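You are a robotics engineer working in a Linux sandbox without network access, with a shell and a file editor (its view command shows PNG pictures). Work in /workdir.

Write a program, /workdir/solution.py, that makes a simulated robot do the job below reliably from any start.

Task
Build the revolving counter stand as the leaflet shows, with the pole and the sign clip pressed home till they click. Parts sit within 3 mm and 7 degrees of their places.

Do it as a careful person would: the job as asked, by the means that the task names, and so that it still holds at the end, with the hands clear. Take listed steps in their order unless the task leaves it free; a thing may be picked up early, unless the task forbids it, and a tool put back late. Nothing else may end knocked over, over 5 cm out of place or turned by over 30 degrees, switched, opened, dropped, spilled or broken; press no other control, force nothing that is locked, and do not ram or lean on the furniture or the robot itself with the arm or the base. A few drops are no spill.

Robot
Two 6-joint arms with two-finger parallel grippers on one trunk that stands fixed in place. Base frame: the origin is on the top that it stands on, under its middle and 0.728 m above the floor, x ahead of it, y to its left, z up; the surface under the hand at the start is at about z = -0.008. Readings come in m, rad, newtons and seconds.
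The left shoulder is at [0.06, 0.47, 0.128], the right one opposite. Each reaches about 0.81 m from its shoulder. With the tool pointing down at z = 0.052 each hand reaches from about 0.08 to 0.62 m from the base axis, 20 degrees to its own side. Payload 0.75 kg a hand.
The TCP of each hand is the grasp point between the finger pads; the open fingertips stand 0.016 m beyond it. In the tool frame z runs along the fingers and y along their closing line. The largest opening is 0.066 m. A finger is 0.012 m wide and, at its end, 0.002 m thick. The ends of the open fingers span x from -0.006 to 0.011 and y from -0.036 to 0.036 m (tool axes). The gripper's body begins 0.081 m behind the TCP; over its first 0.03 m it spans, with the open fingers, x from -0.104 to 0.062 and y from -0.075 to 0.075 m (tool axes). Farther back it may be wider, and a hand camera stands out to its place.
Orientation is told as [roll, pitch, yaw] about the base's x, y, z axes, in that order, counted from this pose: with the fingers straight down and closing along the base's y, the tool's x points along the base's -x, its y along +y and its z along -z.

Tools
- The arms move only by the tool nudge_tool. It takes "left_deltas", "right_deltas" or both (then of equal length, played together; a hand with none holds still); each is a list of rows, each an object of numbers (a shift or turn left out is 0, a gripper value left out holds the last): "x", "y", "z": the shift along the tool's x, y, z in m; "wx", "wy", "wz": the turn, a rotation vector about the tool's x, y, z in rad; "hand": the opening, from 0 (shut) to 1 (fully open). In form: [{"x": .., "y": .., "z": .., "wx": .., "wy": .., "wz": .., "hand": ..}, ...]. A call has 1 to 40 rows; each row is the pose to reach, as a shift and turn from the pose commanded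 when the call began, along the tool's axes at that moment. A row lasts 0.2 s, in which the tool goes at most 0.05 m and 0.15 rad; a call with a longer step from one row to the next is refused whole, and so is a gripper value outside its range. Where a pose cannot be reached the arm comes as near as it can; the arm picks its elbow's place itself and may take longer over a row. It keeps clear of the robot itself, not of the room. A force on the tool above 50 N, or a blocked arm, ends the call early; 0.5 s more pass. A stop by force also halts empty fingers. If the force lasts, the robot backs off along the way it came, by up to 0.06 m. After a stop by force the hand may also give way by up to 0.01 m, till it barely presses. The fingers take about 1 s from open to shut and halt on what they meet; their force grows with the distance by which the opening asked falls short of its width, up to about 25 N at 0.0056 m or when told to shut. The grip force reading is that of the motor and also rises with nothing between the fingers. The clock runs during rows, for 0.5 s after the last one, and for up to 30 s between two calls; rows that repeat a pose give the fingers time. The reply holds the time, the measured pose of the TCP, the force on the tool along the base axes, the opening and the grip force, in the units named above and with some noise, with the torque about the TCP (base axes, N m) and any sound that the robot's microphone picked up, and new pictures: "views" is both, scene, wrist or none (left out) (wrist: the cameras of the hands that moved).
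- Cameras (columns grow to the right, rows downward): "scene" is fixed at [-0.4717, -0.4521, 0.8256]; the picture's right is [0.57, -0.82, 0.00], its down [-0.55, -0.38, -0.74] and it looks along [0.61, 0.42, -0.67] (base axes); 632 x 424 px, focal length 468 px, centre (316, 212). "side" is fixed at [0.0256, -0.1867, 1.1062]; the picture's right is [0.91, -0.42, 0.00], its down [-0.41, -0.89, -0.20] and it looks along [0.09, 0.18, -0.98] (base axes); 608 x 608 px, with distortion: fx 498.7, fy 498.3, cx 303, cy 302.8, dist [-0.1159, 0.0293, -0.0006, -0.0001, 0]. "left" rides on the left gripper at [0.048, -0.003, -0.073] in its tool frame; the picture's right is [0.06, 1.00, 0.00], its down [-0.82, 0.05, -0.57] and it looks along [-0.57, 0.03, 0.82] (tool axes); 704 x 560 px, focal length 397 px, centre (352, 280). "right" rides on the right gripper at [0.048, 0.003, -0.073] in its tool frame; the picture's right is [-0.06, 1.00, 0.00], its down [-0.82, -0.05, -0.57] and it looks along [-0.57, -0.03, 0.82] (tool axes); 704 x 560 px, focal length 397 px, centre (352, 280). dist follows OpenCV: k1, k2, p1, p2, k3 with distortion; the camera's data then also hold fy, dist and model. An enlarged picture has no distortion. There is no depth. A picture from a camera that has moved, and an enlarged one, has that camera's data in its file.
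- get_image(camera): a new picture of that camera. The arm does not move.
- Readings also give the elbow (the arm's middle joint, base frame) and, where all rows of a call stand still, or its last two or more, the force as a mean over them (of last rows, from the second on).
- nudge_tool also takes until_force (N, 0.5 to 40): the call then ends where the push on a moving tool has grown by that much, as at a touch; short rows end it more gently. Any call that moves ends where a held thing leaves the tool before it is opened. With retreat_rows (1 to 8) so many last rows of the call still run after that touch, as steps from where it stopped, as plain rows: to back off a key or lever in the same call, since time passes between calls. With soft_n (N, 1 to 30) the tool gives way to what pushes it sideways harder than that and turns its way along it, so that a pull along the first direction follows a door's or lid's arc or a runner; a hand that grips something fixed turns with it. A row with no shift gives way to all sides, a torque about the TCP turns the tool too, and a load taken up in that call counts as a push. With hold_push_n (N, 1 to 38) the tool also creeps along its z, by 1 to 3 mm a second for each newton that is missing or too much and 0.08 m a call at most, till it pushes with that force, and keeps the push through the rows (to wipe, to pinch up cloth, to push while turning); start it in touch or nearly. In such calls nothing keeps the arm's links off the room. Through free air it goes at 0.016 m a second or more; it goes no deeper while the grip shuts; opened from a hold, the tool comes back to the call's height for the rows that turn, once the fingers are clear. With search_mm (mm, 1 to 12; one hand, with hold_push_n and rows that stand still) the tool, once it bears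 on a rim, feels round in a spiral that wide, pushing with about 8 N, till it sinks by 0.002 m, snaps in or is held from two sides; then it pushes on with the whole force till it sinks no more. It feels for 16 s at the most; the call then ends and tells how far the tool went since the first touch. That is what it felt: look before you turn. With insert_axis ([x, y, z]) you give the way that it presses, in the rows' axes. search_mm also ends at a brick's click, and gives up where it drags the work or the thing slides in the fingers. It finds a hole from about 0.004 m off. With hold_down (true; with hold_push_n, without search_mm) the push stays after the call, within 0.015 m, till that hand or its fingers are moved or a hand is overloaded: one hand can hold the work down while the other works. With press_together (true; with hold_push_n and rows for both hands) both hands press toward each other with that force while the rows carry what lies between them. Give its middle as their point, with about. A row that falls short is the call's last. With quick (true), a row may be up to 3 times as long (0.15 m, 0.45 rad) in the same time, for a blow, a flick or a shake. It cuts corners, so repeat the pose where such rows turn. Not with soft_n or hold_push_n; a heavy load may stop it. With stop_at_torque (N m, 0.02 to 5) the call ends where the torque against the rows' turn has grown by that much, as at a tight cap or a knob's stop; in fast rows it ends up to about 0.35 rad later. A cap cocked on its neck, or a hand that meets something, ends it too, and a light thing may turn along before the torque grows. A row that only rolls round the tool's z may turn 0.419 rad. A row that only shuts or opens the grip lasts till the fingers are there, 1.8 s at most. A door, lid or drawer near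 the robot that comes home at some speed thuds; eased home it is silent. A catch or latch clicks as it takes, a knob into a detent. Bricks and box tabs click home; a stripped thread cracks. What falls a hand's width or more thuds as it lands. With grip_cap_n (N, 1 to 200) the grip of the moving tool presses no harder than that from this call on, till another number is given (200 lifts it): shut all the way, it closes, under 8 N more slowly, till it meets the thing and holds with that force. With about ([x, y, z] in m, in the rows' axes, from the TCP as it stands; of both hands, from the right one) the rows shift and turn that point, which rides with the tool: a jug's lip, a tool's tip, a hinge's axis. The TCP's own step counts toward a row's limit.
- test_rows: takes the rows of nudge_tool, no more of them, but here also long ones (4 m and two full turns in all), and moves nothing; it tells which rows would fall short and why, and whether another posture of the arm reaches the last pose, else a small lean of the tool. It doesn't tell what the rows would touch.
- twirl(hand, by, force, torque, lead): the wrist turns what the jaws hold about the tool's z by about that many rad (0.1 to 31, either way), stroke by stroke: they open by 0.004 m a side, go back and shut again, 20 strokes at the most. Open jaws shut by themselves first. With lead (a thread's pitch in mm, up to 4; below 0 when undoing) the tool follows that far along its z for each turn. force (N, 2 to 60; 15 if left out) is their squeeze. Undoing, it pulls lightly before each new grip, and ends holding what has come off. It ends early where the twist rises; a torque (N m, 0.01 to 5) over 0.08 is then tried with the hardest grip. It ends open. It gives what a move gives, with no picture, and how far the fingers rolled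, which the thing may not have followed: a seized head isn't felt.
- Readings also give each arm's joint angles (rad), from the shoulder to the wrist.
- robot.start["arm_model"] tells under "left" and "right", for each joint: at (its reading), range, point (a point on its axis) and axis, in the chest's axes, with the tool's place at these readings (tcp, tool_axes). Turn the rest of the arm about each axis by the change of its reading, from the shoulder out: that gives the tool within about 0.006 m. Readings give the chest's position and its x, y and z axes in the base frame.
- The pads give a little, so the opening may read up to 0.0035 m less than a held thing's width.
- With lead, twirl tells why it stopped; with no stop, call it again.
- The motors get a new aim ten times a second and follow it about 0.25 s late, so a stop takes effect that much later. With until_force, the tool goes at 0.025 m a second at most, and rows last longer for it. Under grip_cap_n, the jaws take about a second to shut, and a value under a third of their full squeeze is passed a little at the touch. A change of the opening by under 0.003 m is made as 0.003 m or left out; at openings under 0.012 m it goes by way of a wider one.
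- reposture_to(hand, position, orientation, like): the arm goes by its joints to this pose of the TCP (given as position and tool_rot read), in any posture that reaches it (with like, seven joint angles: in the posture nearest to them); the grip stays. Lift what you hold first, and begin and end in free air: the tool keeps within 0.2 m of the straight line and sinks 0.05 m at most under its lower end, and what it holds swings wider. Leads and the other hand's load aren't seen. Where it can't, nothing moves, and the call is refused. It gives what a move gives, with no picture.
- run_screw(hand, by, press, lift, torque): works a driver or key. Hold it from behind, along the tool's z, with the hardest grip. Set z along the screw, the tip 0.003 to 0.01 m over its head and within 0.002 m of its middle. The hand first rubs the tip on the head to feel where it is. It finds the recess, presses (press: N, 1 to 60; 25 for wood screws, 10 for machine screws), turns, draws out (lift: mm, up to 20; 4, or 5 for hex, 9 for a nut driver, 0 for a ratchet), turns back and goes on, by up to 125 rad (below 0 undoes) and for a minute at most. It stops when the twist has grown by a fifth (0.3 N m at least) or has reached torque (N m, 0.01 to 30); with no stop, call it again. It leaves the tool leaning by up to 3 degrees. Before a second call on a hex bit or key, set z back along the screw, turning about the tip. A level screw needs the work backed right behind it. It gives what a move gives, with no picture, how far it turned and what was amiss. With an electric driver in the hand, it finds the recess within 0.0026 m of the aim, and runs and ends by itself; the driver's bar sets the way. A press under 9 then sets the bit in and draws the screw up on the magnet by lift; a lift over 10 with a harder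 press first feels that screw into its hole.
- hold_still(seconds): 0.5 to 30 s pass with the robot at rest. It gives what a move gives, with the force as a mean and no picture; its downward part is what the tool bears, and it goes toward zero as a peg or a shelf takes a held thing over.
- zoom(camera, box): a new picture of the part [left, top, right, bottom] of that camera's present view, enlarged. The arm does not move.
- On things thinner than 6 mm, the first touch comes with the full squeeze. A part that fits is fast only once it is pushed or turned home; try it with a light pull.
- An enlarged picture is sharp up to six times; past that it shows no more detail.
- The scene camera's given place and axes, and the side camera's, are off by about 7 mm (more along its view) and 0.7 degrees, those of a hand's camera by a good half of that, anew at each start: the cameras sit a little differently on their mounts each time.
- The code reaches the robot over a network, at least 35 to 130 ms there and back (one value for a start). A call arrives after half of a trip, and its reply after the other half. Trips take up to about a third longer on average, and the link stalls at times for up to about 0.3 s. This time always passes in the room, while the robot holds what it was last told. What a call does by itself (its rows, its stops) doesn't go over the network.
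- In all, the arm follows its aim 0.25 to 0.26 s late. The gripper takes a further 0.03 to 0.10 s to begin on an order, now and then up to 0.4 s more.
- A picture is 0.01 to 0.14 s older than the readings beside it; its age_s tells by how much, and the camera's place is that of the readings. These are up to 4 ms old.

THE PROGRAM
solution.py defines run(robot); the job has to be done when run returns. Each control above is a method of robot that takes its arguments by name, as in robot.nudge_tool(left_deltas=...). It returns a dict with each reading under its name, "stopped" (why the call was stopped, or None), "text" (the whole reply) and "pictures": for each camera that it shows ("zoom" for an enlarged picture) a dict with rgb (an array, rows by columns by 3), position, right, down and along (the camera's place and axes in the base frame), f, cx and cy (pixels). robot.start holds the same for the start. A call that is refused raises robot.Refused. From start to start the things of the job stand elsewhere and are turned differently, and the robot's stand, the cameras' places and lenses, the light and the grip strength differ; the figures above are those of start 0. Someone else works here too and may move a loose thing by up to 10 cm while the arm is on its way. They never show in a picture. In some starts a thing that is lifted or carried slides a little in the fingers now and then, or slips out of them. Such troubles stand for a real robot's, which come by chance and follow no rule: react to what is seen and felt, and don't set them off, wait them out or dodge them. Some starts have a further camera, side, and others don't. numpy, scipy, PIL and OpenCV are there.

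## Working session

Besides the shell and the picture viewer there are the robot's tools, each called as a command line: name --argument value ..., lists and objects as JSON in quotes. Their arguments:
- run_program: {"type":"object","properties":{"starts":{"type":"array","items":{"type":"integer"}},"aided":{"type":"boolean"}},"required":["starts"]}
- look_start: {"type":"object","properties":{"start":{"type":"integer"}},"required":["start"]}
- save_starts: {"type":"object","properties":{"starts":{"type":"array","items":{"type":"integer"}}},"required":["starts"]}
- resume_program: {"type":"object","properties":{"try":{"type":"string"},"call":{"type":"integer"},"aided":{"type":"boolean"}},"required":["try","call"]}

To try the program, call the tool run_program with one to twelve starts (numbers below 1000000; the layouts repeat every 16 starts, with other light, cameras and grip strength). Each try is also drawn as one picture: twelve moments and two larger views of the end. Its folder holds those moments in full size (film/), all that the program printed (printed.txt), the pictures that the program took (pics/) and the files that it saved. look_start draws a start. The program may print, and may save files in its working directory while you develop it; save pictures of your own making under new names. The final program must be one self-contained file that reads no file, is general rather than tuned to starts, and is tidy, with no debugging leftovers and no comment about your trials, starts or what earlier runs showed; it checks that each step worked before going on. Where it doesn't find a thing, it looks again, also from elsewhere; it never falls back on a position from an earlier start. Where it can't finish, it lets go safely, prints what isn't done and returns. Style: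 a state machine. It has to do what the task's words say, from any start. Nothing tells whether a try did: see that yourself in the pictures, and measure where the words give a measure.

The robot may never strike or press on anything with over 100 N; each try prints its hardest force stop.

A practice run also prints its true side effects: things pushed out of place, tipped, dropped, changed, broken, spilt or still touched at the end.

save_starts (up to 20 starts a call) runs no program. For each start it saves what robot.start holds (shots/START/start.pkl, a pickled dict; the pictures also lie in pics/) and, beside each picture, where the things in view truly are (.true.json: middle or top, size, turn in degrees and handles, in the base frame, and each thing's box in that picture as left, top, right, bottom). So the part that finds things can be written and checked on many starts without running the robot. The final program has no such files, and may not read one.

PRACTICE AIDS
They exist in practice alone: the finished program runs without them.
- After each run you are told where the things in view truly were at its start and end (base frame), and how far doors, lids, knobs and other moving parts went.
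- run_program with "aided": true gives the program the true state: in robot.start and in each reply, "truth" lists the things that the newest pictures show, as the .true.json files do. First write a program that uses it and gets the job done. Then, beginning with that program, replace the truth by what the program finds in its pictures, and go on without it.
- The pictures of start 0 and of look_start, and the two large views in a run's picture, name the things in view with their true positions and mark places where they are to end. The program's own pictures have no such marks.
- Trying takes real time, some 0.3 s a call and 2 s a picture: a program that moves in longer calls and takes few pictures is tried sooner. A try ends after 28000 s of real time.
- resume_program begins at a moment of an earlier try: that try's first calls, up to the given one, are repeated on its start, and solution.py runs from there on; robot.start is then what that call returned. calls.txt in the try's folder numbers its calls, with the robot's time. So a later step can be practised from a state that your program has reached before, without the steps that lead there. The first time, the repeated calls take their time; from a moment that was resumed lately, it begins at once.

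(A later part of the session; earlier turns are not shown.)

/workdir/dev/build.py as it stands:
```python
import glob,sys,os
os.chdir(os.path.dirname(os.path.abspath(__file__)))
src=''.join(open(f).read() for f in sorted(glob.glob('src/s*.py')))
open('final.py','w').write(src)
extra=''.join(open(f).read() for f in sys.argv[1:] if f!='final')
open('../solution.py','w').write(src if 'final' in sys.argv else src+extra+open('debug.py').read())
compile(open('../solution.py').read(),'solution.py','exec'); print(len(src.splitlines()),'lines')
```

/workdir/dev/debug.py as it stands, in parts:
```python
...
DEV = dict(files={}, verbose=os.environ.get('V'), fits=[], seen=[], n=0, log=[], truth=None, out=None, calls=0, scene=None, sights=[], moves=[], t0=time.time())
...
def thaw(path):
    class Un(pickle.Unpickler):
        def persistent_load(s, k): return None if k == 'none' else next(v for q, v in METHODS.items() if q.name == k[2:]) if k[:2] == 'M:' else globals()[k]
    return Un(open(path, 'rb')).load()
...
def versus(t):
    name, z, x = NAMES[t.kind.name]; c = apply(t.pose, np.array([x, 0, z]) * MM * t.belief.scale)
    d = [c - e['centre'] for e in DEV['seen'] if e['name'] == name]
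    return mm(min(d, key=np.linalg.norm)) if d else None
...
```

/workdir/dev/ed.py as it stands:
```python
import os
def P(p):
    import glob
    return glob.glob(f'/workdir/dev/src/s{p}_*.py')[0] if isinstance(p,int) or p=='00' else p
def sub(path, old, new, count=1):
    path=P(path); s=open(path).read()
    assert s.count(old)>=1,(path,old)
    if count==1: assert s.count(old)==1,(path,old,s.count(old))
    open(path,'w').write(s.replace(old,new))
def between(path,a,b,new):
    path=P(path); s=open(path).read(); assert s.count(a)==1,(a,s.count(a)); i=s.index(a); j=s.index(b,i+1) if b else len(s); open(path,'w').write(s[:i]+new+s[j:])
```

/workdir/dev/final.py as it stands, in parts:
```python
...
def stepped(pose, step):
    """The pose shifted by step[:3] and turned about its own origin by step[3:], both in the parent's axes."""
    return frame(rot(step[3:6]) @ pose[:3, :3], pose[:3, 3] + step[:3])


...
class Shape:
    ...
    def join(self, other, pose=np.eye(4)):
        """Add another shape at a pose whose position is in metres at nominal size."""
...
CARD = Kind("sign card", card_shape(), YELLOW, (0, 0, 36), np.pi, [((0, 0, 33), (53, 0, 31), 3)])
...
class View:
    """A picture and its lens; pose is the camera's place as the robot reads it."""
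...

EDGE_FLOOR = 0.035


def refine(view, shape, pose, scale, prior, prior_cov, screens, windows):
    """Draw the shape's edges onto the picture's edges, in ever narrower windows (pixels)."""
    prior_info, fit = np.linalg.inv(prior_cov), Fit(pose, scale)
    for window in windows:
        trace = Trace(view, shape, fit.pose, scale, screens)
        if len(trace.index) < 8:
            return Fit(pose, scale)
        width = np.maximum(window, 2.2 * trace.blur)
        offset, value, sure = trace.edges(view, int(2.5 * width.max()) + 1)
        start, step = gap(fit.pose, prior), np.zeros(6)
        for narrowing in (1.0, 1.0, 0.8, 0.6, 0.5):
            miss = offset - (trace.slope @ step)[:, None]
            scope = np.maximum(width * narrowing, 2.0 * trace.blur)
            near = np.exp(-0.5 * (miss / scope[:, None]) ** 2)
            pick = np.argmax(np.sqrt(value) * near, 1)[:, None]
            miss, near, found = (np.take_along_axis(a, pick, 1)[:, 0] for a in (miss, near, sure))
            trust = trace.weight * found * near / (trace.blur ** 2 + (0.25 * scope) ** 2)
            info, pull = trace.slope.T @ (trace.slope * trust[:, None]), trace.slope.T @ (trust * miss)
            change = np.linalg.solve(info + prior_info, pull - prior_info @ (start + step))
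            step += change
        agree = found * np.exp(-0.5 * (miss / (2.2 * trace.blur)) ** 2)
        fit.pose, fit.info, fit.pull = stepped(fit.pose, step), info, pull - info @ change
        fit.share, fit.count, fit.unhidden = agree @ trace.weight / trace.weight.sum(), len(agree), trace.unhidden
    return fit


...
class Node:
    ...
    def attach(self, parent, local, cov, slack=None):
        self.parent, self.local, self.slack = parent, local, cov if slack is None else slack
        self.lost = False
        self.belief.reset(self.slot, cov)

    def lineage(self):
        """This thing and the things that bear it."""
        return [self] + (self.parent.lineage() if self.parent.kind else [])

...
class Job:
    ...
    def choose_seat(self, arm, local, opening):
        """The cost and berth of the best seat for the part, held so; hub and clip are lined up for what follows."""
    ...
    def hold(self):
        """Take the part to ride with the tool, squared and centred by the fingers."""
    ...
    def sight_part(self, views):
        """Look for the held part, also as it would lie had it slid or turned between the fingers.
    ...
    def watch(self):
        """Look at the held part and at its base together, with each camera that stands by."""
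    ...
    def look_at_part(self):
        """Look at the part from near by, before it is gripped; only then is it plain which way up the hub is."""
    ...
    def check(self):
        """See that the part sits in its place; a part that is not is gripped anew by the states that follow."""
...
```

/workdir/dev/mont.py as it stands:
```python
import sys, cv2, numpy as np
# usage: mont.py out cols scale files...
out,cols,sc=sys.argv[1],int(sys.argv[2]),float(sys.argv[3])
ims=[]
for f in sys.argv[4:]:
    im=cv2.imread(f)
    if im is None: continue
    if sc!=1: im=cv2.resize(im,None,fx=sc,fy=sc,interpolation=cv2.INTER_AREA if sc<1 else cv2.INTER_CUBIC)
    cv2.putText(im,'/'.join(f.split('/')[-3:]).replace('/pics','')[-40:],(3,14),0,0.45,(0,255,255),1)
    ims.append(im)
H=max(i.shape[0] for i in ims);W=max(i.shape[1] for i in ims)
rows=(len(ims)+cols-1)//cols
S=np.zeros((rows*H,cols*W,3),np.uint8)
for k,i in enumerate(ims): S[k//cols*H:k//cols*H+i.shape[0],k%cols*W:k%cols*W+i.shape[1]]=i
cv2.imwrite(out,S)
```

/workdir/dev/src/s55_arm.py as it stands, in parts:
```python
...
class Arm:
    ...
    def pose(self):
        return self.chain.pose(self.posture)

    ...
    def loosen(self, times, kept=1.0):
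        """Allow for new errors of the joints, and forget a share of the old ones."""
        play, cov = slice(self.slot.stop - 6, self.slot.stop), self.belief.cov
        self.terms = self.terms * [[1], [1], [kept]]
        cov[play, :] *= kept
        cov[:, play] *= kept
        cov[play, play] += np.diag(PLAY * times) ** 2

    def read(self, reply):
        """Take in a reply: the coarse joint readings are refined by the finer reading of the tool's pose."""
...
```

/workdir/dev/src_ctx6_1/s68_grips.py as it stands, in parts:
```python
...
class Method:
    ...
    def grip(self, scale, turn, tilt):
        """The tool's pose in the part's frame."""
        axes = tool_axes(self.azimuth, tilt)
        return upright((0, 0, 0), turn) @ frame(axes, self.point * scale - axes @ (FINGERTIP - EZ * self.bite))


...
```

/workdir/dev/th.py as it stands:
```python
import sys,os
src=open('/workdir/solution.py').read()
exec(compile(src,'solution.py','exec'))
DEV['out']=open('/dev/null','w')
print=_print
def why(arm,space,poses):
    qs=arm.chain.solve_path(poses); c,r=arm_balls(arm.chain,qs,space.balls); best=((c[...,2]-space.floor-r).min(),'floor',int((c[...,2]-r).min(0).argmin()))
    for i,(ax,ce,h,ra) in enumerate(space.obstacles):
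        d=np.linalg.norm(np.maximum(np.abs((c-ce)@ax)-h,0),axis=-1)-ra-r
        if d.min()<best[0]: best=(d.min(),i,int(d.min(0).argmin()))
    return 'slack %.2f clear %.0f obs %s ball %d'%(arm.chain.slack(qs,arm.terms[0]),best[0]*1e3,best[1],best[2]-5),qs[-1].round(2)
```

```bash
cd /workdir/dev && cat replay.py; sed -n 150,170p debug.py | cut -c1-260; sed -n 175,365p src/s65_scene.py
```

```text
"""replay.py RUN : feed recorded replies to the current solution.py (pictures and moves in recorded order)"""
import sys,os,pickle,cv2,glob
rec=glob.glob(f'/workdir/runs/{sys.argv[1]}*/rec.pkl')[0]
start,log,_=pickle.load(open(rec,'rb'))
out='/workdir/dev/rp/'+sys.argv[1]; os.makedirs(out,exist_ok=True); os.chdir(out)
for f in glob.glob('*.jpg'): os.remove(f)
class Fake:
    Refused=ValueError
    def __init__(s): s.start=start; s.i=0
    def __getattr__(s,name):
        def call(**kw):
            if s.i>=min(len(log),int(os.environ.get("N",99999))): raise EOFError('end of record')
            n,k,r=log[s.i]; s.i+=1
            assert (n in('zoom','get_image'))==(name in('zoom','get_image')),(s.i,n,name)
            r=dict(r); P={a:{**p,'rgb':cv2.imread(os.path.dirname(rec)+'/'+p['rgb'])[...,::-1].copy()} for a,p in r['pictures'].items()}
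            if P: p=list(P.values())[0]; P={'zoom':p,'left':p,'right':p}
            r['pictures']=P; return r
        return call
g={}; exec(compile(open('/workdir/solution.py').read(),'solution.py','exec'),g); g['DEV']['replay']=True; g['run'](Fake())
    name, z, x = NAMES[t.kind.name]; c = apply(t.pose, np.array([x, 0, z]) * MM * t.belief.scale)
    d = [c - e['centre'] for e in DEV['seen'] if e['name'] == name]
    return mm(min(d, key=np.linalg.norm)) if d else None
_print = print
def print(*a, **k):
    if 'file' in k: return _print(*a, **k)
    say('PRINT', *a); str(a[-1]) != 'x' and _print(('[%d] ' % DEV['calls'] + ' '.join(map(str, a)))[:130])
_run = run
def run(robot):
    try: _run(Spy(robot))
    except Exception: say(traceback.format_exc()); print(traceback.format_exc().splitlines()[-1][:150])
    report(); say('real %.0f s, cpu %.0f s' % (time.time() - DEV['t0'], time.process_time()))
    if not DEV.get('replay'): pickle.dump((robot.start, DEV['log'], DEV['moves']), open('rec.pkl', 'wb'))
        return seen

    def note_holders(self):
        for owner in self.known():
            if owner.kind in HOLDERS and owner.parent is self.table:
                self.holders[owner] = upright(owner.pose[:3, 3], heading(owner.pose[:3, 0]))

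    def look(self, camera, things, **options):
        """Take one picture of the things; returns those that were seen in it."""
        views = [(camera, camera.picture())]
        return [thing for thing in things if self.sight(views, thing, **options)]

    def shows(self, camera, view, thing, detail):
        """Whether a picture in which a thing has been sighted shows the edges of a detail on it."""
        pose = inv(camera.pose) @ thing.pose
        fit = refine(view, detail, pose, self.belief.scale, pose, spread(0.3, 0.2), self.hands(camera), [2])
        return fit.count < 20 or fit.share > 0.45

    # finding what is not known

    def patches(self, camera, view, keenness):
        """Maps of the picture: what lies open on the table near the hand, bare table, and the fit of each paint.

        keenness: from 1 up; the higher, the fainter the colours that count
        """
        pixels = np.stack(np.meshgrid(*(np.arange(2, size, 4) for size in view.size)), -1)
        rays, eye = view.ray(pixels).reshape(-1, 3), camera.pose
        rays *= np.minimum((self.table.pose[2, 3] - eye[2, 3]) / np.minimum(rays @ eye[2, :3], -1e-6), 2)[:, None]
        spots = apply(eye, rays)
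        clear = ~hidden(rays, np.zeros(3), self.hands(camera))
        near = clear & (spots[:, 0] > -0.14) & (np.linalg.norm(rays, axis=1) < 0.62)
        middle = clear & (np.abs(spots[:, 0] - 0.16) < 0.18) & (np.abs(spots[:, 1]) < 0.36)
        clear, near, middle = (cv2.resize(mask.reshape(pixels.shape[:2]).astype(np.uint8), tuple(view.size),
                                          interpolation=cv2.INTER_NEAREST) > 0 for mask in (clear, near, middle))
        level = np.log(view.smooth + 8)
        hue = level[..., [0, 2]] - level[..., 1:2]
        hue -= table_hue(hue[middle & (level[..., 1] > 4.1)][::5])
        bare = (np.linalg.norm(hue, axis=2) < 0.07) & clear
        sums = cv2.GaussianBlur(np.dstack([level[::4, ::4, 1], np.ones(bare[::4, ::4].shape)]) * bare[::4, ::4, None],
                                (0, 0), 9)
        shine = level[..., 1] - cv2.resize((sums[..., 0] + 5e-4) / (sums[..., 1] + 1e-4), tuple(view.size))
        paints = colour_fit(view.smooth)
        dull = ramp(-np.abs(hue - 0.18).max(2), -0.3, -0.22)
        grey = ramp(hue.mean(2), 0.04, 0.1) * dull
        paints[..., WHITE] = dull * pallor(view)
        paints[..., DARK] = grey * ramp(-shine, 0.05, 0.45)
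        paints[..., PLAIN] = grey * ramp(shine, -0.5, -0.2)
        paints[..., WOOD] = ramp(hue[..., 0] - hue[..., 1], 0.1, 0.28) * ramp(-abs(hue[..., 0] - 0.4), -0.36, -0.26)
        paints[..., YELLOW] = ramp(-hue[..., 1], 0.3, 0.6) * ramp(hue[..., 0], -0.02, 0.08)
        return clear, near, bare, np.minimum(paints * keenness, 1)

    def guesses(self, eye, view, kind, shape, pixels):
        """The poses, best first, in which the kind's edges fit a patch of its colour."""
        scale, ranked = self.belief.scale, []
        ray = eye[:3, :3] @ view.ray(pixels.mean(0))
        shrink = maps = None
        for yaw in np.arange(0, kind.period + 1e-6, 12 * DEG if kind.size > 0.08 else 18 * DEG):
            pose = upright(self.table.pose[:3, 3], yaw) @ sized(RESTS[kind][0], scale)
            mark = apply(pose, kind.mark * scale)
            depth = (mark[2] - eye[2, 3]) / min(ray[2], -1e-6)
            span = kind.size * scale / depth * view.focal
            if not 0.25 * span < widths(pixels).max() < 2.2 * span:
                continue
            pose = shifted(pose, eye[:3, 3] + ray * depth - mark)
            trace = Trace(view, shape, inv(eye) @ pose, scale)
            if len(trace.index) < 20 or np.any(widths(pixels) > 2.2 * widths(trace.pixels)):
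                continue
            if maps is None:
                shrink = max(1.0, span / 36)
                maps = edge_maps(view, shrink)
            shifts = np.stack(np.meshgrid(np.arange(-7, 8), np.arange(-7, 8)), -1).reshape(-1, 1, 2) * shrink
            chosen = np.unique(np.linspace(0, len(trace.index) - 1, 100).astype(int))
            scores = overlay_score(trace, chosen, trace.pixels[chosen] + shifts, maps, shrink)
            moved = eye[:3, :3] @ view.ray(pixels.mean(0) + shifts[np.argmax(scores), 0])
            ranked.append((scores.max(), shifted(pose, moved * depth * ray[2] / moved[2] - ray * depth)))
        return sorted(ranked, key=lambda entry: -entry[0])

    def overlap(self, view, kind, fit, patch, bare):
        """How much of a patch the fitted shape spans, times how little bare table shows where the shape should be."""
        outline = Trace(view, kind.shape, fit.pose, fit.scale).pixels
        hull = cv2.convexHull(outline.round().astype(np.int32))
        span = cv2.polylines(cv2.fillConvexPoly(np.zeros(patch.shape, np.uint8), hull, 1), [hull], True, 1, 5) > 0
        pixels = np.argwhere(span)[::1 + span.sum() // 2000, ::-1]
        inside = pixels[hidden(view.ray(pixels), np.zeros(3), moved_solids(kind.shape.solids, fit.pose, fit.scale))]
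        return span[patch].mean() * (1 - bare[inside[:, 1], inside[:, 0]].sum() / (len(inside) + 1))

    def detect(self, camera, view, maps, kind):
        """Look for things of a kind that rest on the table; returns (fit, pose), best first."""
        eye, shape, found = camera.pose, holder_shape(kind).join(kind.shape), []
        clear, near, bare, paints = maps
        brink = cv2.erode(np.uint8(clear), np.ones((5, 5), np.uint8), borderValue=0) == 0
        paint = paints[..., kind.paint]
        for strictness in (0.3, 0.7):
            _, labels, stats, _ = cv2.connectedComponentsWithStats(np.uint8((paint > strictness) & clear))
            for label in 1 + np.flatnonzero(stats[1:, 4] > 60):
                patch = labels == label
                if near[patch].mean() < 0.9 or brink[patch].mean() > 0.01:
                    continue
                if np.percentile(paint[patch], 80) < 0.7 or any(entry[1][patch].mean() > 0.5 for entry in found):
                    continue
                for score, pose in self.guesses(eye, view, kind, shape, np.argwhere(patch)[:, ::-1])[:2]:
                    if score < 0.25 or self.crowded(pose, kind, self.known()):
                        continue
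                    guess = inv(eye) @ pose
                    cov = turned_spread(spread(40 * kind.size, (*np.add(RESTS[kind][1], 0.7), 6)), guess[:3, :3])
                    cov[3:, 3:] += self.belief.doubt(self.table, camera)[3:, 3:]
                    cov[:3, :3] += np.outer(guess[:3, 3], guess[:3, 3]) * (self.belief.cov[0, 0] + 0.02 ** 2)
                    fit = locate(view, shape, guess, self.belief.scale, cov, self.screens(camera, guess, kind))
                    if fit.share > (0.8 if kind is HOOK else 0.7) and fit.count > 0.6 * fit.unhidden:
                        merit = fit.share * self.overlap(view, kind, fit, patch, bare)
                        if merit > 0.55:
                            found.append((merit, patch, fit, pose))
        return [entry[2:] for entry in sorted(found, key=lambda entry: -entry[0])]

    def resting(self, pose, kind):
        """The berth of a thing that rests on the table at about this pose."""
        wobble, turns = RESTS[kind][1], kind.period > 0
        lift = 3 if kind is BLOCK else 1.5 if max(wobble) > 0.1 else 0.15
        axes = rot(EZ * heading(pose[:3, 0]))
        return Berth(self.table, inv(self.table.pose) @ pose,
                     turned_spread(spread((50, 50, lift), (*wobble, 10 * turns)), axes),
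                     turned_spread(spread((2, 2, 0.1 * lift), (wobble[0] / 3, wobble[1] / 3, 3 * turns)), axes))

    @staticmethod
    def crowded(pose, kind, things):
        """Whether one of the things takes up the room that a kind would need at this pose."""
        offsets = [apply(thing.pose, thing.kind.mark) - apply(pose, kind.mark) for thing in things]
        return any(np.linalg.norm(offset * [1, 1, 0.4]) < 0.028 for offset in offsets)

    def admit(self, camera, view, kind, fit, berth):
        """Take a find for a thing that was lost, or else for a new one. A block counts only with the pole in it."""
        thing = next((each for each in self.things if each.kind is kind and each.lost), None)
        if not thing:
            thing = Node(self.belief, kind, *berth)
            self.things.append(thing)
            if kind is BLOCK:
                self.things.append(Node(self.belief, POLE, thing, upright(EZ * 5 * MM),
                                        spread((1, 1, 3), (0.7, 0.7, 0)), spread(0.5, (1, 1, 0))))
        thing.attach(*berth)
        thing.lost = self.belief.surprise(thing, camera, fit) > (6 if kind is CARD else 4.5)
        if not thing.lost:
            self.belief.update(thing, camera, fit)
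            thing.lost = not all(self.sight([(camera, view)], each) for each in self.things if each.parent is thing)
            self.note_holders()

    def take_stock(self, camera, counts, keenness):
        """Sight the things in a wide picture, and look on the table for what is missing of the counts per kind."""
        view = camera.picture()
        for thing in sorted(self.things, key=lambda each: -each.kind.size):
            if thing.lost and self.crowded(thing.pose, thing.kind, self.of(thing.kind)):
                continue
            if thing.lost != (thing.parent is self.table) and np.linalg.norm(gap(thing.pose, camera.pose)[:3]) < 0.58:
                thing.lost &= not self.sight([(camera, view)], thing, (0.5,), 0.7 if thing.lost else 0.6)
        maps = self.patches(camera, view, keenness)
        for kind, count in counts.items():
            for fit, pose in self.detect(camera, view, maps, kind) if len(self.of(kind)) < count else []:
                if len(self.of(kind)) < count and not self.crowded(camera.pose @ fit.pose, kind, self.known()):
                    self.admit(camera, view, kind, fit, self.resting(pose, kind))
        if not self.leaflet:
            clear, _, bare, paints = maps
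            self.paper.append((view, inv(camera.pose), clear * (paints[..., PLAIN] - bare)))

    def place_leaflet(self):
        """Find the leaning board of the leaflet: paper just inside its edges, bare table just outside."""
        along, up = np.linspace(-0.47, 0.47, 16), np.linspace(0.05, 0.6, 6)
        rim = np.array([(u, 0, 0, 1) for u in along] + [(s / 2, v, -s, 0) for s in (-1, 1) for v in up])
        random = np.random.default_rng(3)
        tries = random.uniform([0.2, -0.55, -0.7, 1], [0.6, 0.2, 0.7, 1], (12000, 4))
        for band in (0.025, 0.018, 0.012, 0.008, 0.005):
            scores = np.zeros(len(tries))
            for side in (1, -1):
                across = rim[:, 0] * LEAFLET_WIDTH * tries[:, 3:] + side * band * rim[:, 2]
                rise = rim[:, 1] * LEAFLET_LENGTH + side * band * rim[:, 3]
                back = np.where(rise > 0, rise * np.sin(LEAFLET_LEAN), rise)
                cos, sin = np.cos(tries[:, 2:3]), np.sin(tries[:, 2:3])
                height = self.table.pose[2, 3] + np.maximum(rise, 0) * np.cos(LEAFLET_LEAN)
                points = np.stack(np.broadcast_arrays(tries[:, :1] + back * cos - across * sin,
                                                      tries[:, 1:2] + back * sin + across * cos, height), -1)
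                for view, camera, paper in self.paper:
                    pixels = view.project(apply(camera, points))
                    columns, rows = np.moveaxis(np.clip(pixels, 0, view.size - 1).astype(int), -1, 0)
                    scores += side * np.sum(paper[rows, columns] * view.holds(pixels), 1)
            best = tries[np.argsort(-scores)[:40]]
            tries = np.repeat(best, 60, 0) + random.standard_normal((2400, 4)) * band * [0.5, 1, 3, 2]
            tries[:, 3] = np.clip(tries[:, 3], 0.9, 1.1)
        x, y, yaw, size = best[:10].mean(0)
        board = upright((x, y, self.table.pose[2, 3]), yaw) @ frame(rot(EY * LEAFLET_LEAN))
        half = np.array([0.1, LEAFLET_WIDTH * size / 2 + 0.01, LEAFLET_LENGTH * size / 2 + 0.005])
        self.leaflet = [lump(board, half * [1, 0, 1], half, 0.004)]
```

```bash
cd /workdir/dev && cat > ce.py <<'EOF'
"""ce.py RUNS: replay the sightings of one part (K env, default CARD) with the current vision"""
exec(open('th.py').read())
import glob,re
DEV['replay']=True
os.makedirs('rp/ce',exist_ok=True); os.chdir('rp/ce')
NAME=os.environ.get('K','sign card'); allerr=[]; allsur=[]
part_k=int(os.environ.get('H',-1))
dirs=sorted(sum((glob.glob(f'/workdir/runs/{a}*') for a in sys.argv[1:]),[]))
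for d in (dirs if part_k<0 else dirs[part_k::2]):
    try: start,log,_=pickle.load(open(d+'/rec.pkl','rb'))
    except Exception: continue
    L=open(d+'/log.txt').read().splitlines(); ev=[(int(m[1]),m[2]) for l in L if (m:=re.match(r'\[ *(\d+)\] == (\w+) '+NAME,l))]
    try:
        a=[n for n,s in ev if s=='approach'][-1]; lift=[n for n,s in ev if s=='lift' and n>a][0]; chk=[n for n,s in ev if s=='check' and n>a][0]
    except IndexError: continue
    job=thaw(d+'/job%03d.pkl'%a); sc=DEV['scene']=job.scene; DEV['job']=job; arms={x.side:x for x in sc.arms}
    DEV['out']=open(d[-12:].strip('/')+'.txt','w'); DEV['n']=0; DEV['seen']=[]
    i=a; out=[]
    while i<chk+2:
        n,kw,r=log[i]; i+=1; DEV['calls']=i
        if n not in('zoom','get_image'):
            arms[kw.get('hand') or ('left' if 'left_deltas' in kw else 'right')].read(r)
            if i==lift: job.hold(); job.berth=job.choose_seat(job.arm,job.part.local,job.grip.opening)[1]; job.offset=np.zeros(3)
            if i==chk-1:
                job.part.attach(*job.berth); job.arm.held=None
                for node in job.part.lineage()[1:]: node.loosen(0.5)
            continue
        group=[(kw,r)]
        while i<len(log) and log[i][0] in('zoom','get_image'): group.append(log[i][1:]); i+=1
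        views=[]; T={}
        for kw,r in group[:2]:
            p=list(r['pictures'].values())[0]; views.append((arms[kw['camera']].camera,View({**p,'rgb':cv2.imread(d+'/'+p['rgb'])[...,::-1].copy()})))
            for e in r.get('truth') or []: T[e['name']]=e
        DEV['seen']=list(T.values())
        try:
            if i<lift: job.arm.camera.picture=lambda *a:views[0][1]; job.look_at_part(); del job.arm.camera.picture; continue
            elif len(views)==1: job.sight_part(views); continue
            job.cameras=[c for c,_ in views]
            if os.environ.get('REV'): views=views[::-1]
            job.close_ups=lambda:views; job.mind_part=lambda *a:out.append('MIND')
            job.watch() if i<chk else job.check()
        except Setback as e: out.append('SETBACK '+str(e))
        if len(T):
            x,y=versus(job.part),versus(job.base)
            if x is not None and y is not None:
                ax=job.part.pose[:3,:3]; ax=ax*np.sign(ax[:,0]@job.arm.pose[:3,2])*[1,1,0]+ax*[0,0,1]
                e=(x-y)@ax; out.append(('w' if i<chk else 'C')+str(e.round(1))); allerr.append((i<chk,e))
    DEV['out'].close(); txt=open(DEV['out'].name).read()
    sur=[(m[1],float(m[2]),float(m[3])) for m in re.finditer(r'v\d+ (\w) '+NAME+r' +share ([\d.]+) n +\d+ surprise ([\d.]+)',txt)]
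    allsur+=sur
    print(d[-12:],' '.join(out),'|',' '.join('%s%.1f'%(c,s) for c,_,s in sur),'| TRIAL %d REJ %d'%(txt.count('TRIAL '+NAME),txt.count(NAME+' REJECTED')))
for w in (True,False):
    E=np.array([e for k,e in allerr if k==w]); print('watch' if w else 'check','mean',E.mean(0).round(2),'sd',E.std(0).round(2),'max',np.abs(E).max(0).round(1))
for c in 'lr':
    S=np.array([s[1:] for s in allsur if s[0]==c]); len(S) and print(c,'share %.2f min %.2f surprise rms %.2f'%(S[:,0].mean(),S[:,0].min(),np.sqrt((S[:,1]**2).mean())))
EOF
cat > ce.sh <<'EOF'
export OMP_NUM_THREADS=1 OPENBLAS_NUM_THREADS=1
H=0 python3 ce.py "$@" > /tmp/ce0.txt 2>&1 & H=1 python3 ce.py "$@" > /tmp/ce1.txt 2>&1; wait
if [ -n "$Q" ]; then grep -h "SETBACK\|MIND\|REJ [1-9]\|Error" /tmp/ce[01].txt; tail -qn4 /tmp/ce0.txt /tmp/ce1.txt; else cat /tmp/ce0.txt /tmp/ce1.txt; fi | sed 's/  */ /g;s/\[ /[/g'
echo trials $(cat /tmp/ce[01].txt | grep -o "TRIAL [0-9]*" | awk '{s+=$2}END{print s}')
EOF
time bash ce.sh 038 039
```

```text
038_start124 w[-0.4 -0.4 -1.1] w[0.2 -0.2 -0.6] C[-0.3 -0.3 -0.6] | r1.6 r1.2 r0.9 r0.8 r0.5 l1.5 r0.6 l1.1 r0.6 r3.5 l3.2 | TRIAL 1 REJ 0
038_start126 w[0.1 -0.4 -0.9] w[-0.1 -0.1 -1. ] C[0.3 0.4 0. ] | r3.2 r1.8 r1.1 r2.3 r0.8 l1.2 r0.7 l1.6 r0.8 r1.7 l1.2 | TRIAL 1 REJ 0
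038_start128 w[1.2 -0. -0.3] w[0.4 -0.4 -0.3] C[-0.2 -0.4 -0. ] | r2.4 r1.5 r1.2 r1.2 r1.4 l3.4 r2.9 l1.7 r1.0 r1.2 l1.2 | TRIAL 1 REJ 0
038_start130 w[-0.2 0.1 -1. ] w[0.7 0.1 -0.2] C[-0. -0.3 -0.3] | r1.7 r1.5 r2.2 r2.9 r2.6 l2.3 r0.2 l1.3 r0.6 r2.1 l2.2 | TRIAL 1 REJ 0
038_start132 w[0. -0.4 -1.3] w[-0. 0.2 -1.2] C[-0.5 -0.2 -0.3] | r0.9 r0.9 r0.9 r1.3 r0.4 l0.9 r0.3 l1.4 r0.8 r1.5 l1.4 | TRIAL 0 REJ 0
038_start134 w[-1.4 1.3 16.3] w[-1.8 0.4 16.7] w[-0.4 -0.8 0.3] C[-0.4 -0.3 0.3] | r2.8 r1.7 r1.3 r0.9 r3.2 l3.9 r0.7 l2.3 r1.9 l3.7 r1.0 r1.6 l0.8 | TRIAL 3 REJ 0
039_start131 w[-2.7 0.2 15.3] w[6.5 0.2 -12.3] C[-1. -0.2 -0.2] | r2.4 r1.1 r1.1 r1.8 r3.5 l2.6 r1.4 r0.8 r2.6 l1.5 | TRIAL 3 REJ 1
039_start137 w[0.1 -0.7 -0.8] w[-0.7 0.4 -0.4] C[0. 0.4 -0. ] | r3.9 r1.7 r1.0 r0.8 r0.2 l3.5 r0.3 l2.2 r0.6 r2.4 l2.1 | TRIAL 1 REJ 0
039_start139 w[-0.1 -1.8 -1.1] w[-1. -0.1 -1.1] C[0.3 -0.3 -0.3] | r3.0 r1.1 r1.7 r0.7 r2.0 l4.1 r1.1 l1.8 r1.1 r2.5 l2.7 | TRIAL 2 REJ 0
039_start141 w[-0.2 -0.8 -0.1] w[-0.3 -0.4 0.9] C[-0. -0.2 0.5] | r2.0 r1.3 r0.9 r1.0 r0.6 l1.3 r0.6 l1.5 r0.4 r1.8 l3.3 | TRIAL 0 REJ 0
039_start143 w[0.1 -0.8 0.1] w[0.7 -0.4 -0.2] C[-0.2 -0.4 -0. ] | r1.1 r2.6 r1.8 r0.7 r0.6 l1.4 r0.4 l1.7 r0.4 r1.4 l0.7 | TRIAL 0 REJ 0
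039_start145 w[0.4 -1.5 -0.4] w[0.6 -1.4 -0.8] C[1.2 -0.1 -0.6] | r1.9 r2.1 r1.4 r0.7 r0.4 l1.2 r0.5 l0.6 r0.4 r1.3 l2.0 | TRIAL 0 REJ 0
watch mean [0.07 -0.32 0.99] sd [1.54 0.64 6.06] max [6.5 1.8 16.7]
check mean [-0.07 -0.16 -0.13] sd [0.51 0.27 0.31] max [1.2 0.4 0.6]
l share 0.76 min 0.54 surprise rms 2.17
r share 0.83 min 0.64 surprise rms 1.64
038_start125 w[0.1 -0.5 -0.7] w[0.4 -0.7 -0.1] C[-0.1 -0.8 0.6] | r1.2 r0.7 r0.9 r0.5 r0.5 l1.6 r0.4 l2.4 r0.4 r2.6 l3.0 | TRIAL 0 REJ 0
038_start127 w[-0.1 -0.2 -0.2] w[0.1 -0.5 -0.7] C[0.4 -0.2 -0.1] | r1.1 r2.0 r1.7 r1.0 r0.5 l1.3 r0.4 l0.9 r0.3 r1.0 l0.8 | TRIAL 0 REJ 0
038_start129 w[0.8 -0.7 -0.2] w[0.6 0.2 -0.3] C[0.2 -0.6 -0.4] | r2.9 r0.3 r1.5 r0.4 r2.8 l2.5 r0.6 l1.6 r1.0 r2.1 l0.8 | TRIAL 1 REJ 0
038_start131 w[0.4 0.5 16.3] w[-0.7 0.8 16. ] C[-0.3 0.1 0.5] | r3.0 r1.4 r2.4 r2.0 r0.6 r0.4 l3.9 r1.8 l1.5 r1.9 l1.1 | TRIAL 2 REJ 1
038_start133 w[-0.2 -0.2 -0.1] w[0.5 -0.5 -0.5] w[0.2 0.1 -0.4] C[0.1 -0.4 -0.4] | r2.7 r1.1 r0.3 r1.5 r0.8 l1.8 r0.6 l1.0 r0.2 l1.3 r0.8 r2.7 l2.4 | TRIAL 1 REJ 0
038_start135 w[-0.6 -0.5 -0.8] w[-0.4 0.1 -0.8] C[-0.6 -0.4 -0.3] | r3.4 r1.4 r1.5 r0.8 r2.6 l2.9 r0.6 l0.8 r0.6 r1.3 l0.7 | TRIAL 2 REJ 0
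039_start136 w[0.2 -0.8 -1. ] w[0.3 0.2 -0.7] C[0.2 0.4 0.1] | r3.2 r1.1 r1.4 r1.2 r0.5 l0.7 r0.5 l1.5 r0.6 r1.4 l0.7 | TRIAL 0 REJ 0
039_start138 w[-0. 0.1 -0. ] w[-0.2 -0.5 -0.9] C[0.1 0.1 -0.7] | r0.7 r0.5 r0.7 r0.8 r0.7 l0.7 r0.5 l1.5 r0.3 r1.2 l0.7 | TRIAL 0 REJ 0
039_start140 w[-0.8 -1. -1.3] w[-0.6 -0.4 -1.3] C[-0.5 -0.3 -0.7] | r2.8 r1.2 r1.3 r1.1 r0.5 l0.9 r0.9 l1.3 r0.4 r1.5 l0.8 | TRIAL 1 REJ 0
039_start142 w[0.1 -0.2 -0.8] w[0.4 -0.2 -1. ] C[-0.3 0.4 -0.1] | r0.7 r0.8 r1.2 r0.4 r1.6 l0.8 r0.7 l1.6 r0.6 r2.1 l1.4 | TRIAL 1 REJ 0
039_start144 w[0.5 -0.4 -0.5] w[-0.4 -0.8 -0.1] C[0. -0.8 -0.1] | r2.2 r2.1 r0.7 r1.0 r2.5 l2.7 r0.7 l1.0 r1.2 r1.9 l2.6 | TRIAL 1 REJ 0
039_start147 w[0.6 0.1 -0.6] w[1. 0.5 0.4] C[1. -0.2 0. ] | r2.0 r1.6 r1.2 r0.6 r0.6 l1.5 r0.4 l1.0 r0.4 r2.1 l2.6 | TRIAL 1 REJ 0
watch mean [0.09 -0.22 0.79] sd [0.46 0.45 4.55] max [1. 1. 16.3]
check mean [0. -0.22 -0.13] sd [0.41 0.39 0.4 ] max [1. 0.8 0.7]
l share 0.76 min 0.63 surprise rms 1.72
r share 0.83 min 0.72 surprise rms 1.45
trials 23
real	1m51.137s
user	2m37.667s
sys	0m9.466s
```

```bash
cd /workdir/dev && python3 - <<'EOF'
from ed import *
sub(30, '''        fit.pose, fit.info, fit.pull = stepped(fit.pose, step), info, pull - info @ change
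''', '''        swell = trust * trace.rim / np.sqrt(trust @ trace.rim + SWELL ** -2)
        tie = trace.slope.T @ swell
        info, pull = info - np.outer(tie, tie), pull - tie * (swell @ miss)
        fit.pose, fit.info, fit.pull = stepped(fit.pose, step), info, pull - info @ change
''')
sub(30, '''EDGE_FLOOR = 0.035
''', '''EDGE_FLOOR = 0.035
SWELL = 0.3
''')
sub(30, '''    """Draw the shape's edges onto the picture's edges, in ever narrower windows (pixels)."""
''', '''    """Draw the shape's edges onto the picture's edges, in ever narrower windows (pixels).

    The whole outline may seem swollen or shrunk by about SWELL pixels, so a thin thing's width says little of depth.
    """
''')
EOF
python3 build.py; bash ce.sh 038 039; echo REV; Q=1 REV=1 bash ce.sh 038 039
```

```text
2217 lines
038_start124 w[-0.3 -0.5 -1.2] w[0.2 -0.4 -0.7] C[-0.3 -0.4 -0.5] | r1.3 r0.4 r0.9 r0.8 r0.4 l1.2 r0.5 l1.3 r0.6 r1.5 l1.2 | TRIAL 1 REJ 0
038_start126 w[0.1 -0.3 -0.9] w[0. -0. -1.1] C[0.3 0.3 0. ] | r3.2 r1.7 r1.9 r0.8 r0.5 l1.7 r0.5 l1.2 r0.5 r1.6 l1.1 | TRIAL 0 REJ 0
038_start128 w[1.1 0.2 -0.3] w[0.4 -0.3 -0.4] C[-0.1 -0.4 -0. ] | r2.5 r1.4 r1.2 r1.1 r1.1 l2.7 r2.9 l1.6 r0.9 r1.2 l1.3 | TRIAL 1 REJ 0
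038_start130 w[-0.1 0.1 -0.9] w[0.9 0.3 -0.3] C[0.5 -0.2 -0.2] | r1.7 r0.7 r2.0 r2.6 r1.8 l2.9 r0.4 l0.7 r0.8 r2.0 l1.2 | TRIAL 2 REJ 0
038_start132 w[-0. -0.3 -1.2] w[0. 0.3 -1.4] C[-0.3 -0.3 -0.3] | r0.9 r0.8 r0.8 r1.0 r0.2 l1.1 r0.2 l0.8 r0.6 r1.4 l1.7 | TRIAL 0 REJ 0
038_start134 w[-1.8 0.9 16.1] w[-2. 0.1 16.6] w[0.4 -0.3 1.1] C[-0.4 -0.4 0.3] | r2.8 r1.4 r0.3 r2.4 r2.3 l2.3 r0.5 l1.7 r1.6 l3.9 r1.9 r1.5 l0.7 | TRIAL 3 REJ 0
039_start131 w[-0.6 -0.1 -0. ] w[0.9 0.1 0.5] C[-1.9 -0.2 -0.4] | r2.4 r0.8 r1.4 r1.1 r0.7 l0.7 r0.4 l1.2 r0.4 r1.1 l0.6 | TRIAL 1 REJ 0
039_start137 w[0.4 -0. -0.7] w[-0.5 0.5 -0.3] C[-0.1 0.4 -0.1] | r3.8 r1.6 r1.0 r1.0 r0.2 l3.8 r0.2 l1.6 r0.2 r1.8 l1.2 | TRIAL 1 REJ 0
039_start139 w[0. -1.1 -0.9] w[-1. 0.1 -1.1] C[0.1 -0.4 -0.4] | r3.1 r0.9 r1.1 r0.6 r2.1 l1.6 r0.4 l1.4 r0.6 r2.0 l2.0 | TRIAL 2 REJ 0
039_start141 w[-0.2 -0.7 -0.2] w[-0.3 -0.3 0.8] C[-0.3 -0.2 -0.2] | r1.9 r1.1 r0.8 r1.0 r0.5 l1.4 r0.4 l1.5 r0.4 r1.4 l2.2 | TRIAL 1 REJ 0
039_start143 w[0.2 -0.7 -0. ] w[0.7 -0.3 -0.3] C[-0.1 -0.3 -0.1] | r1.1 r2.2 r1.8 r0.7 r0.4 l1.3 r0.3 l1.9 r0.3 r1.1 l0.7 | TRIAL 0 REJ 0
039_start145 w[0.6 -1.3 -0.5] w[0.6 -1.4 -0.9] C[1.2 -0.1 -0.6] | r1.9 r2.0 r1.4 r0.4 r0.3 l1.5 r0.4 l0.9 r0.4 r1.0 l1.2 | TRIAL 0 REJ 0
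watch mean [-0.01 -0.22 0.88] sd [0.74 0.51 4.61] max [2. 1.4 16.6]
check mean [-0.12 -0.2 -0.21] sd [0.7 0.26 0.24] max [1.9 0.4 0.6]
l share 0.76 min 0.52 surprise rms 1.72
r share 0.82 min 0.64 surprise rms 1.41
038_start125 w[0. -0.4 -0.7] w[0.5 -0.6 -0.2] C[-0.2 -0.7 0.4] | r1.2 r0.6 r0.9 r0.5 r0.2 l1.7 r0.7 l1.6 r0.5 r2.3 l2.4 | TRIAL 1 REJ 0
038_start127 w[-0.3 -0.2 -0.1] w[0.2 -0.3 -0.6] C[0.4 -0.3 -0.1] | r1.1 r1.8 r1.5 r0.9 r0.3 l1.1 r0.3 l0.6 r0.2 r1.3 l2.4 | TRIAL 0 REJ 0
038_start129 w[0.8 -0.9 -0.5] w[0.6 0.1 -0.7] C[0.8 -0.3 -1. ] | r2.9 r0.3 r1.3 r0.4 r2.7 l1.9 r0.6 l0.8 r0.7 r1.8 l0.8 | TRIAL 3 REJ 0
038_start131 w[0.5 0.4 0.3] w[-0.2 0.6 0.3] C[-0.3 -0. 0.6] | r3.1 r1.3 r1.5 r1.5 r1.3 r0.5 l3.1 r1.4 l1.4 r1.5 r1.8 l1.3 | TRIAL 1 REJ 0
038_start133 w[-0.2 -0.2 -0. ] w[0.7 -0.4 -0.6] w[0.3 0.2 -0.5] SETBACK the sign card does not sit right C[0.4 -0.2 -0.1] | r2.7 r1.0 r0.4 r1.4 r0.6 l1.6 r0.3 l1.2 r0.3 l1.2 r0.5 r2.6 l1.3 | TRIAL 1 REJ 0
038_start135 w[-0.5 -0.3 -0.9] w[-0.2 0.1 -0.9] C[-0.7 -0.5 -0.3] | r3.4 r1.3 r1.5 r0.8 r1.9 l1.8 r0.6 l0.5 r0.7 r1.2 l0.7 | TRIAL 2 REJ 0
039_start136 w[0.2 -0.7 -1. ] w[0.6 0.3 -0.9] C[0.3 0.3 -0. ] | r3.3 r1.1 r1.2 r1.1 r0.4 l0.8 r0.4 l1.1 r0.5 r1.2 l0.6 | TRIAL 0 REJ 0
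039_start138 w[-0.1 0.2 -0. ] w[-0. -0.5 -1. ] C[-0.2 0. -0.9] | r0.7 r0.3 r0.9 r0.7 r0.6 l0.9 r0.4 l1.6 r0.3 r1.3 l2.4 | TRIAL 0 REJ 0
039_start140 w[-0.6 -0.7 -1.3] w[-0.3 0. -1.3] C[-0.5 -0.3 -0.6] | r2.8 r1.2 r1.0 r1.0 r0.6 l1.4 r1.1 l0.6 r0.4 r1.5 l1.2 | TRIAL 1 REJ 0
039_start142 w[0. 0.3 -0.7] w[0.3 0.4 -0.9] C[-0.1 0.6 -0.3] | r0.7 r0.6 r1.0 r1.1 r0.3 l1.4 r0.2 l0.7 r1.0 r2.0 l1.3 | TRIAL 1 REJ 0
039_start144 w[0.5 -0.3 -0.5] w[-0.2 -0.8 -0.3] C[0.1 -0.8 -0.2] | r2.2 r2.0 r0.7 r1.0 r2.2 l1.7 r0.6 l1.1 r1.0 r2.0 l2.8 | TRIAL 1 REJ 0
039_start147 w[0.6 0.1 -0.7] w[1. 0.4 0.3] C[0.3 -0.1 -0.1] | r2.0 r1.3 r0.8 r0.7 r0.4 l1.4 r0.3 l1.3 r0.6 r1.1 l1.2 | TRIAL 1 REJ 0
watch mean [0.17 -0.12 -0.53] sd [0.43 0.42 0.46] max [1. 0.9 1.3]
check mean [0.02 -0.2 -0.22] sd [0.41 0.37 0.45] max [0.8 0.8 1. ]
l share 0.76 min 0.63 surprise rms 1.51
r share 0.83 min 0.72 surprise rms 1.35
trials 24
REV
038_start134 w[6.5 0.4 2.5] w[0.1 -0.7 -0.1] w[-0.1 -0.4 0.4] C[-0.4 -0.5 0.2] | r2.8 r1.4 r0.3 r2.4 r0.7 l2.9 r2.8 l3.4 r2.3 r0.9 l1.4 r0.9 | TRIAL 3 REJ 1
039_start131 w[-0.5 -0. -0. ] w[1. 0.1 0.5] SETBACK the sign card does not sit right C[0.4 -0.2 0. ] | r2.4 r0.8 r1.4 r1.1 l0.6 r0.8 l1.3 r0.4 r0.5 l2.2 r0.4 | TRIAL 0 REJ 0
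038_start133 w[-0.2 -0.2 -0. ] w[0.6 -0.4 -0.6] w[0.3 0.2 -0.4] SETBACK the sign card does not sit right C[0.3 -0.2 -0.3] | r2.7 r1.0 r0.4 r1.4 l1.6 r0.6 l1.2 r0.4 l1.1 r0.2 r0.5 l2.2 r1.5 | TRIAL 1 REJ 0
watch mean [0.39 -0.27 -0.38] sd [1.33 0.45 0.81] max [6.5 1.3 2.5]
check mean [0.14 -0.18 -0.16] sd [0.41 0.27 0.35] max [1.2 0.5 0.7]
l share 0.76 min 0.61 surprise rms 1.87
r share 0.81 min 0.65 surprise rms 1.36
watch mean [0.04 -0.21 -0.62] sd [0.51 0.42 0.41] max [1. 1. 1.4]
check mean [-0.04 -0.23 -0.08] sd [0.36 0.4 0.38] max [0.7 0.7 0.6]
l share 0.76 min 0.63 surprise rms 1.55
r share 0.83 min 0.70 surprise rms 1.25
trials 15
```

```bash
cd /workdir/dev && for r in 038_start134 039_start137; do REV=1 python3 ce.py $r | head -1; grep "card" rp/ce/$r.txt | sed 's/  */ /g;s/\[ /[/g' | cut -c1-150; done; REV=1 python3 ce.py 038_start134 >/dev/null; cd rp/ce; python3 ../../mont.py ../../m.png 3 0.8 v001.jpg v002.jpg v003.jpg v004.jpg v005.jpg v006.jpg
```

```text
038_start134 w[6.5 0.4 2.5] w[ 0.1 -0.7 -0.1] w[-0.1 -0.4  0.4] C[-0.4 -0.5  0.2] | r2.8 r1.4 r0.3 r2.4 r0.7 l2.9 r2.8 l3.4 r2.3 r0.9 l1.4 r0.9 | TRIAL 3 REJ 1
[325] v001 r sign card share 0.75 n 56 surprise 2.8 moved [-2.1 -7.9 -1.1] [1.1 -0.4 -3.1] off [6.1 2.4 2.1]
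[325] TRIAL sign card 1 of 3 [0.75 0.75 0.73] max 0.75
[327] v002 r sign card share 0.94 n 40 surprise 1.4 moved [-0.1 -0.9 -0.8] [0.2 0. -0.3] off [6.7 1.8 2.5]
[331] v003 r sign card share 0.79 n 50 surprise 0.3 moved [-0.2 0. 0.4] [-0.1 0. 0.1] off [6.8 2. 3.3]
[333] v004 r sign card share 0.81 n 50 surprise 2.4 moved [-3.4 0. 2.8] [-0. -0.2 0. ] off [4.8 10. 2. ]
[335] v005 l sign card REJECTED share 0.80 merit 0.63 n 80/178
[335] v006 r sign card share 0.83 n 42 surprise 0.7 moved [-0.7 0. 0.1] [-0. 0.1 0. ] off [5. 10.3 3.3]
[335] TRIAL sign card 1 of 3 [0.78 0.81 0.76] max 0.81
[338] v007 l sign card share 0.65 n 179 surprise 2.9 moved [-0.7 -6.3 4.6] [1.3 0.9 -0.2] off [4.7 3.8 0.8]
[338] v008 r sign card share 0.72 n 49 surprise 2.8 moved [6.4 0.1 -4. ] [-0. 0.6 0.2] off [4.6 4.2 1. ]
[338] TRIAL sign card 2 of 68 [0.6 0.71 0.69] max 0.74
[350] v009 l sign card share 0.72 n 182 surprise 3.4 moved [-0.8 0.2 -0.7] [-0.3 0.5 0.4] off [4.3 3.9 1.4]
[350] v010 r sign card share 0.74 n 42 surprise 2.3 moved [-1.2 -0. -0.3] [-0.1 -0.5 -0.1] off [4.3 4.2 1.8]
[360] v011 r sign card share 0.66 n 50 surprise 0.9 moved [0. -0. 0.3] [0. -0. -0.1] off [4.5 4.9 1.7]
[364] == check sign card
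[364] v012 l sign card share 0.77 n 202 surprise 1.4 moved [-0.7 0.4 -0.5] [-0.1 -1.1 0.6] off [4. 4.2 1.6]
[364] v013 r sign card share 0.81 n 52 surprise 0.9 moved [-1.1 -0. -0.8] [1. 0. -0.6] off [3.9 3.9 1.6]
039_start137 w[ 0.4 -0.  -0.6] w[-0.4  0.4 -0.3] C[-0.1  0.4 -0.2] | r3.8 r1.6 r1.0 r1.0 l3.7 r0.4 l1.5 r0.3 r0.2 l1.9 r0.8 | TRIAL 1 REJ 0
[398] v001 r sign card share 0.92 n 53 surprise 3.8 moved [1.5 -1.9 0.6] [-0.1 -0.5 1.1] off [8.4 2.7 2.4]
[400] v002 r sign card share 0.91 n 40 surprise 1.6 moved [0.1 0.1 0.9] [-0.2 -0.1 0.2] off [8.6 3.3 1.8]
[405] v003 r sign card share 0.84 n 50 surprise 1.0 moved [-0.8 0. 0.9] [-0. -0. 0.] off [9.3 4. 3.4]
[407] v004 r sign card share 0.86 n 58 surprise 1.0 moved [-0.4 -0.1 0.3] [0.1 -0. 0. ] off [5.8 7.9 2.4]
[409] v005 l sign card share 0.86 n 80 surprise 3.7 moved [-0.4 -3.5 1.9] [0.3 0.2 0.5] off [4.7 4.6 0.9]
[409] v006 r sign card share 0.79 n 40 surprise 0.4 moved [2.7 -0.2 -1.8] [0.2 -0.1 0.2] off [4.7 4.6 0.9]
[409] TRIAL sign card 1 of 2 [0.84 0.83] max 0.84
[412] v007 l sign card share 0.80 n 148 surprise 1.5 moved [0.3 -0.3 -0.5] [-0.3 0.3 -0.2] off [3.9 4.1 1.3]
[412] v008 r sign card share 0.80 n 36 surprise 0.3 moved [0.1 0.4 -0. ] [-0.3 -0.2 -0.1] off [3.9 4.2 1.3]
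[422] v009 r sign card share 0.77 n 46 surprise 0.2 moved [-0. -0. -0.1] [0. 0. -0.] off [4.5 4.3 1.6]
[426] == check sign card
[426] v010 l sign card share 0.83 n 203 surprise 1.9 moved [-0.3 0.5 -1.4] [0.8 2. -1. ] off [3.9 4.5 1.4]
[426] v011 r sign card share 0.79 n 61 surprise 0.8 moved [-1.3 0.3 -0.1] [-1.6 0.1 1.8] off [3.9 4.5 1.4]
```

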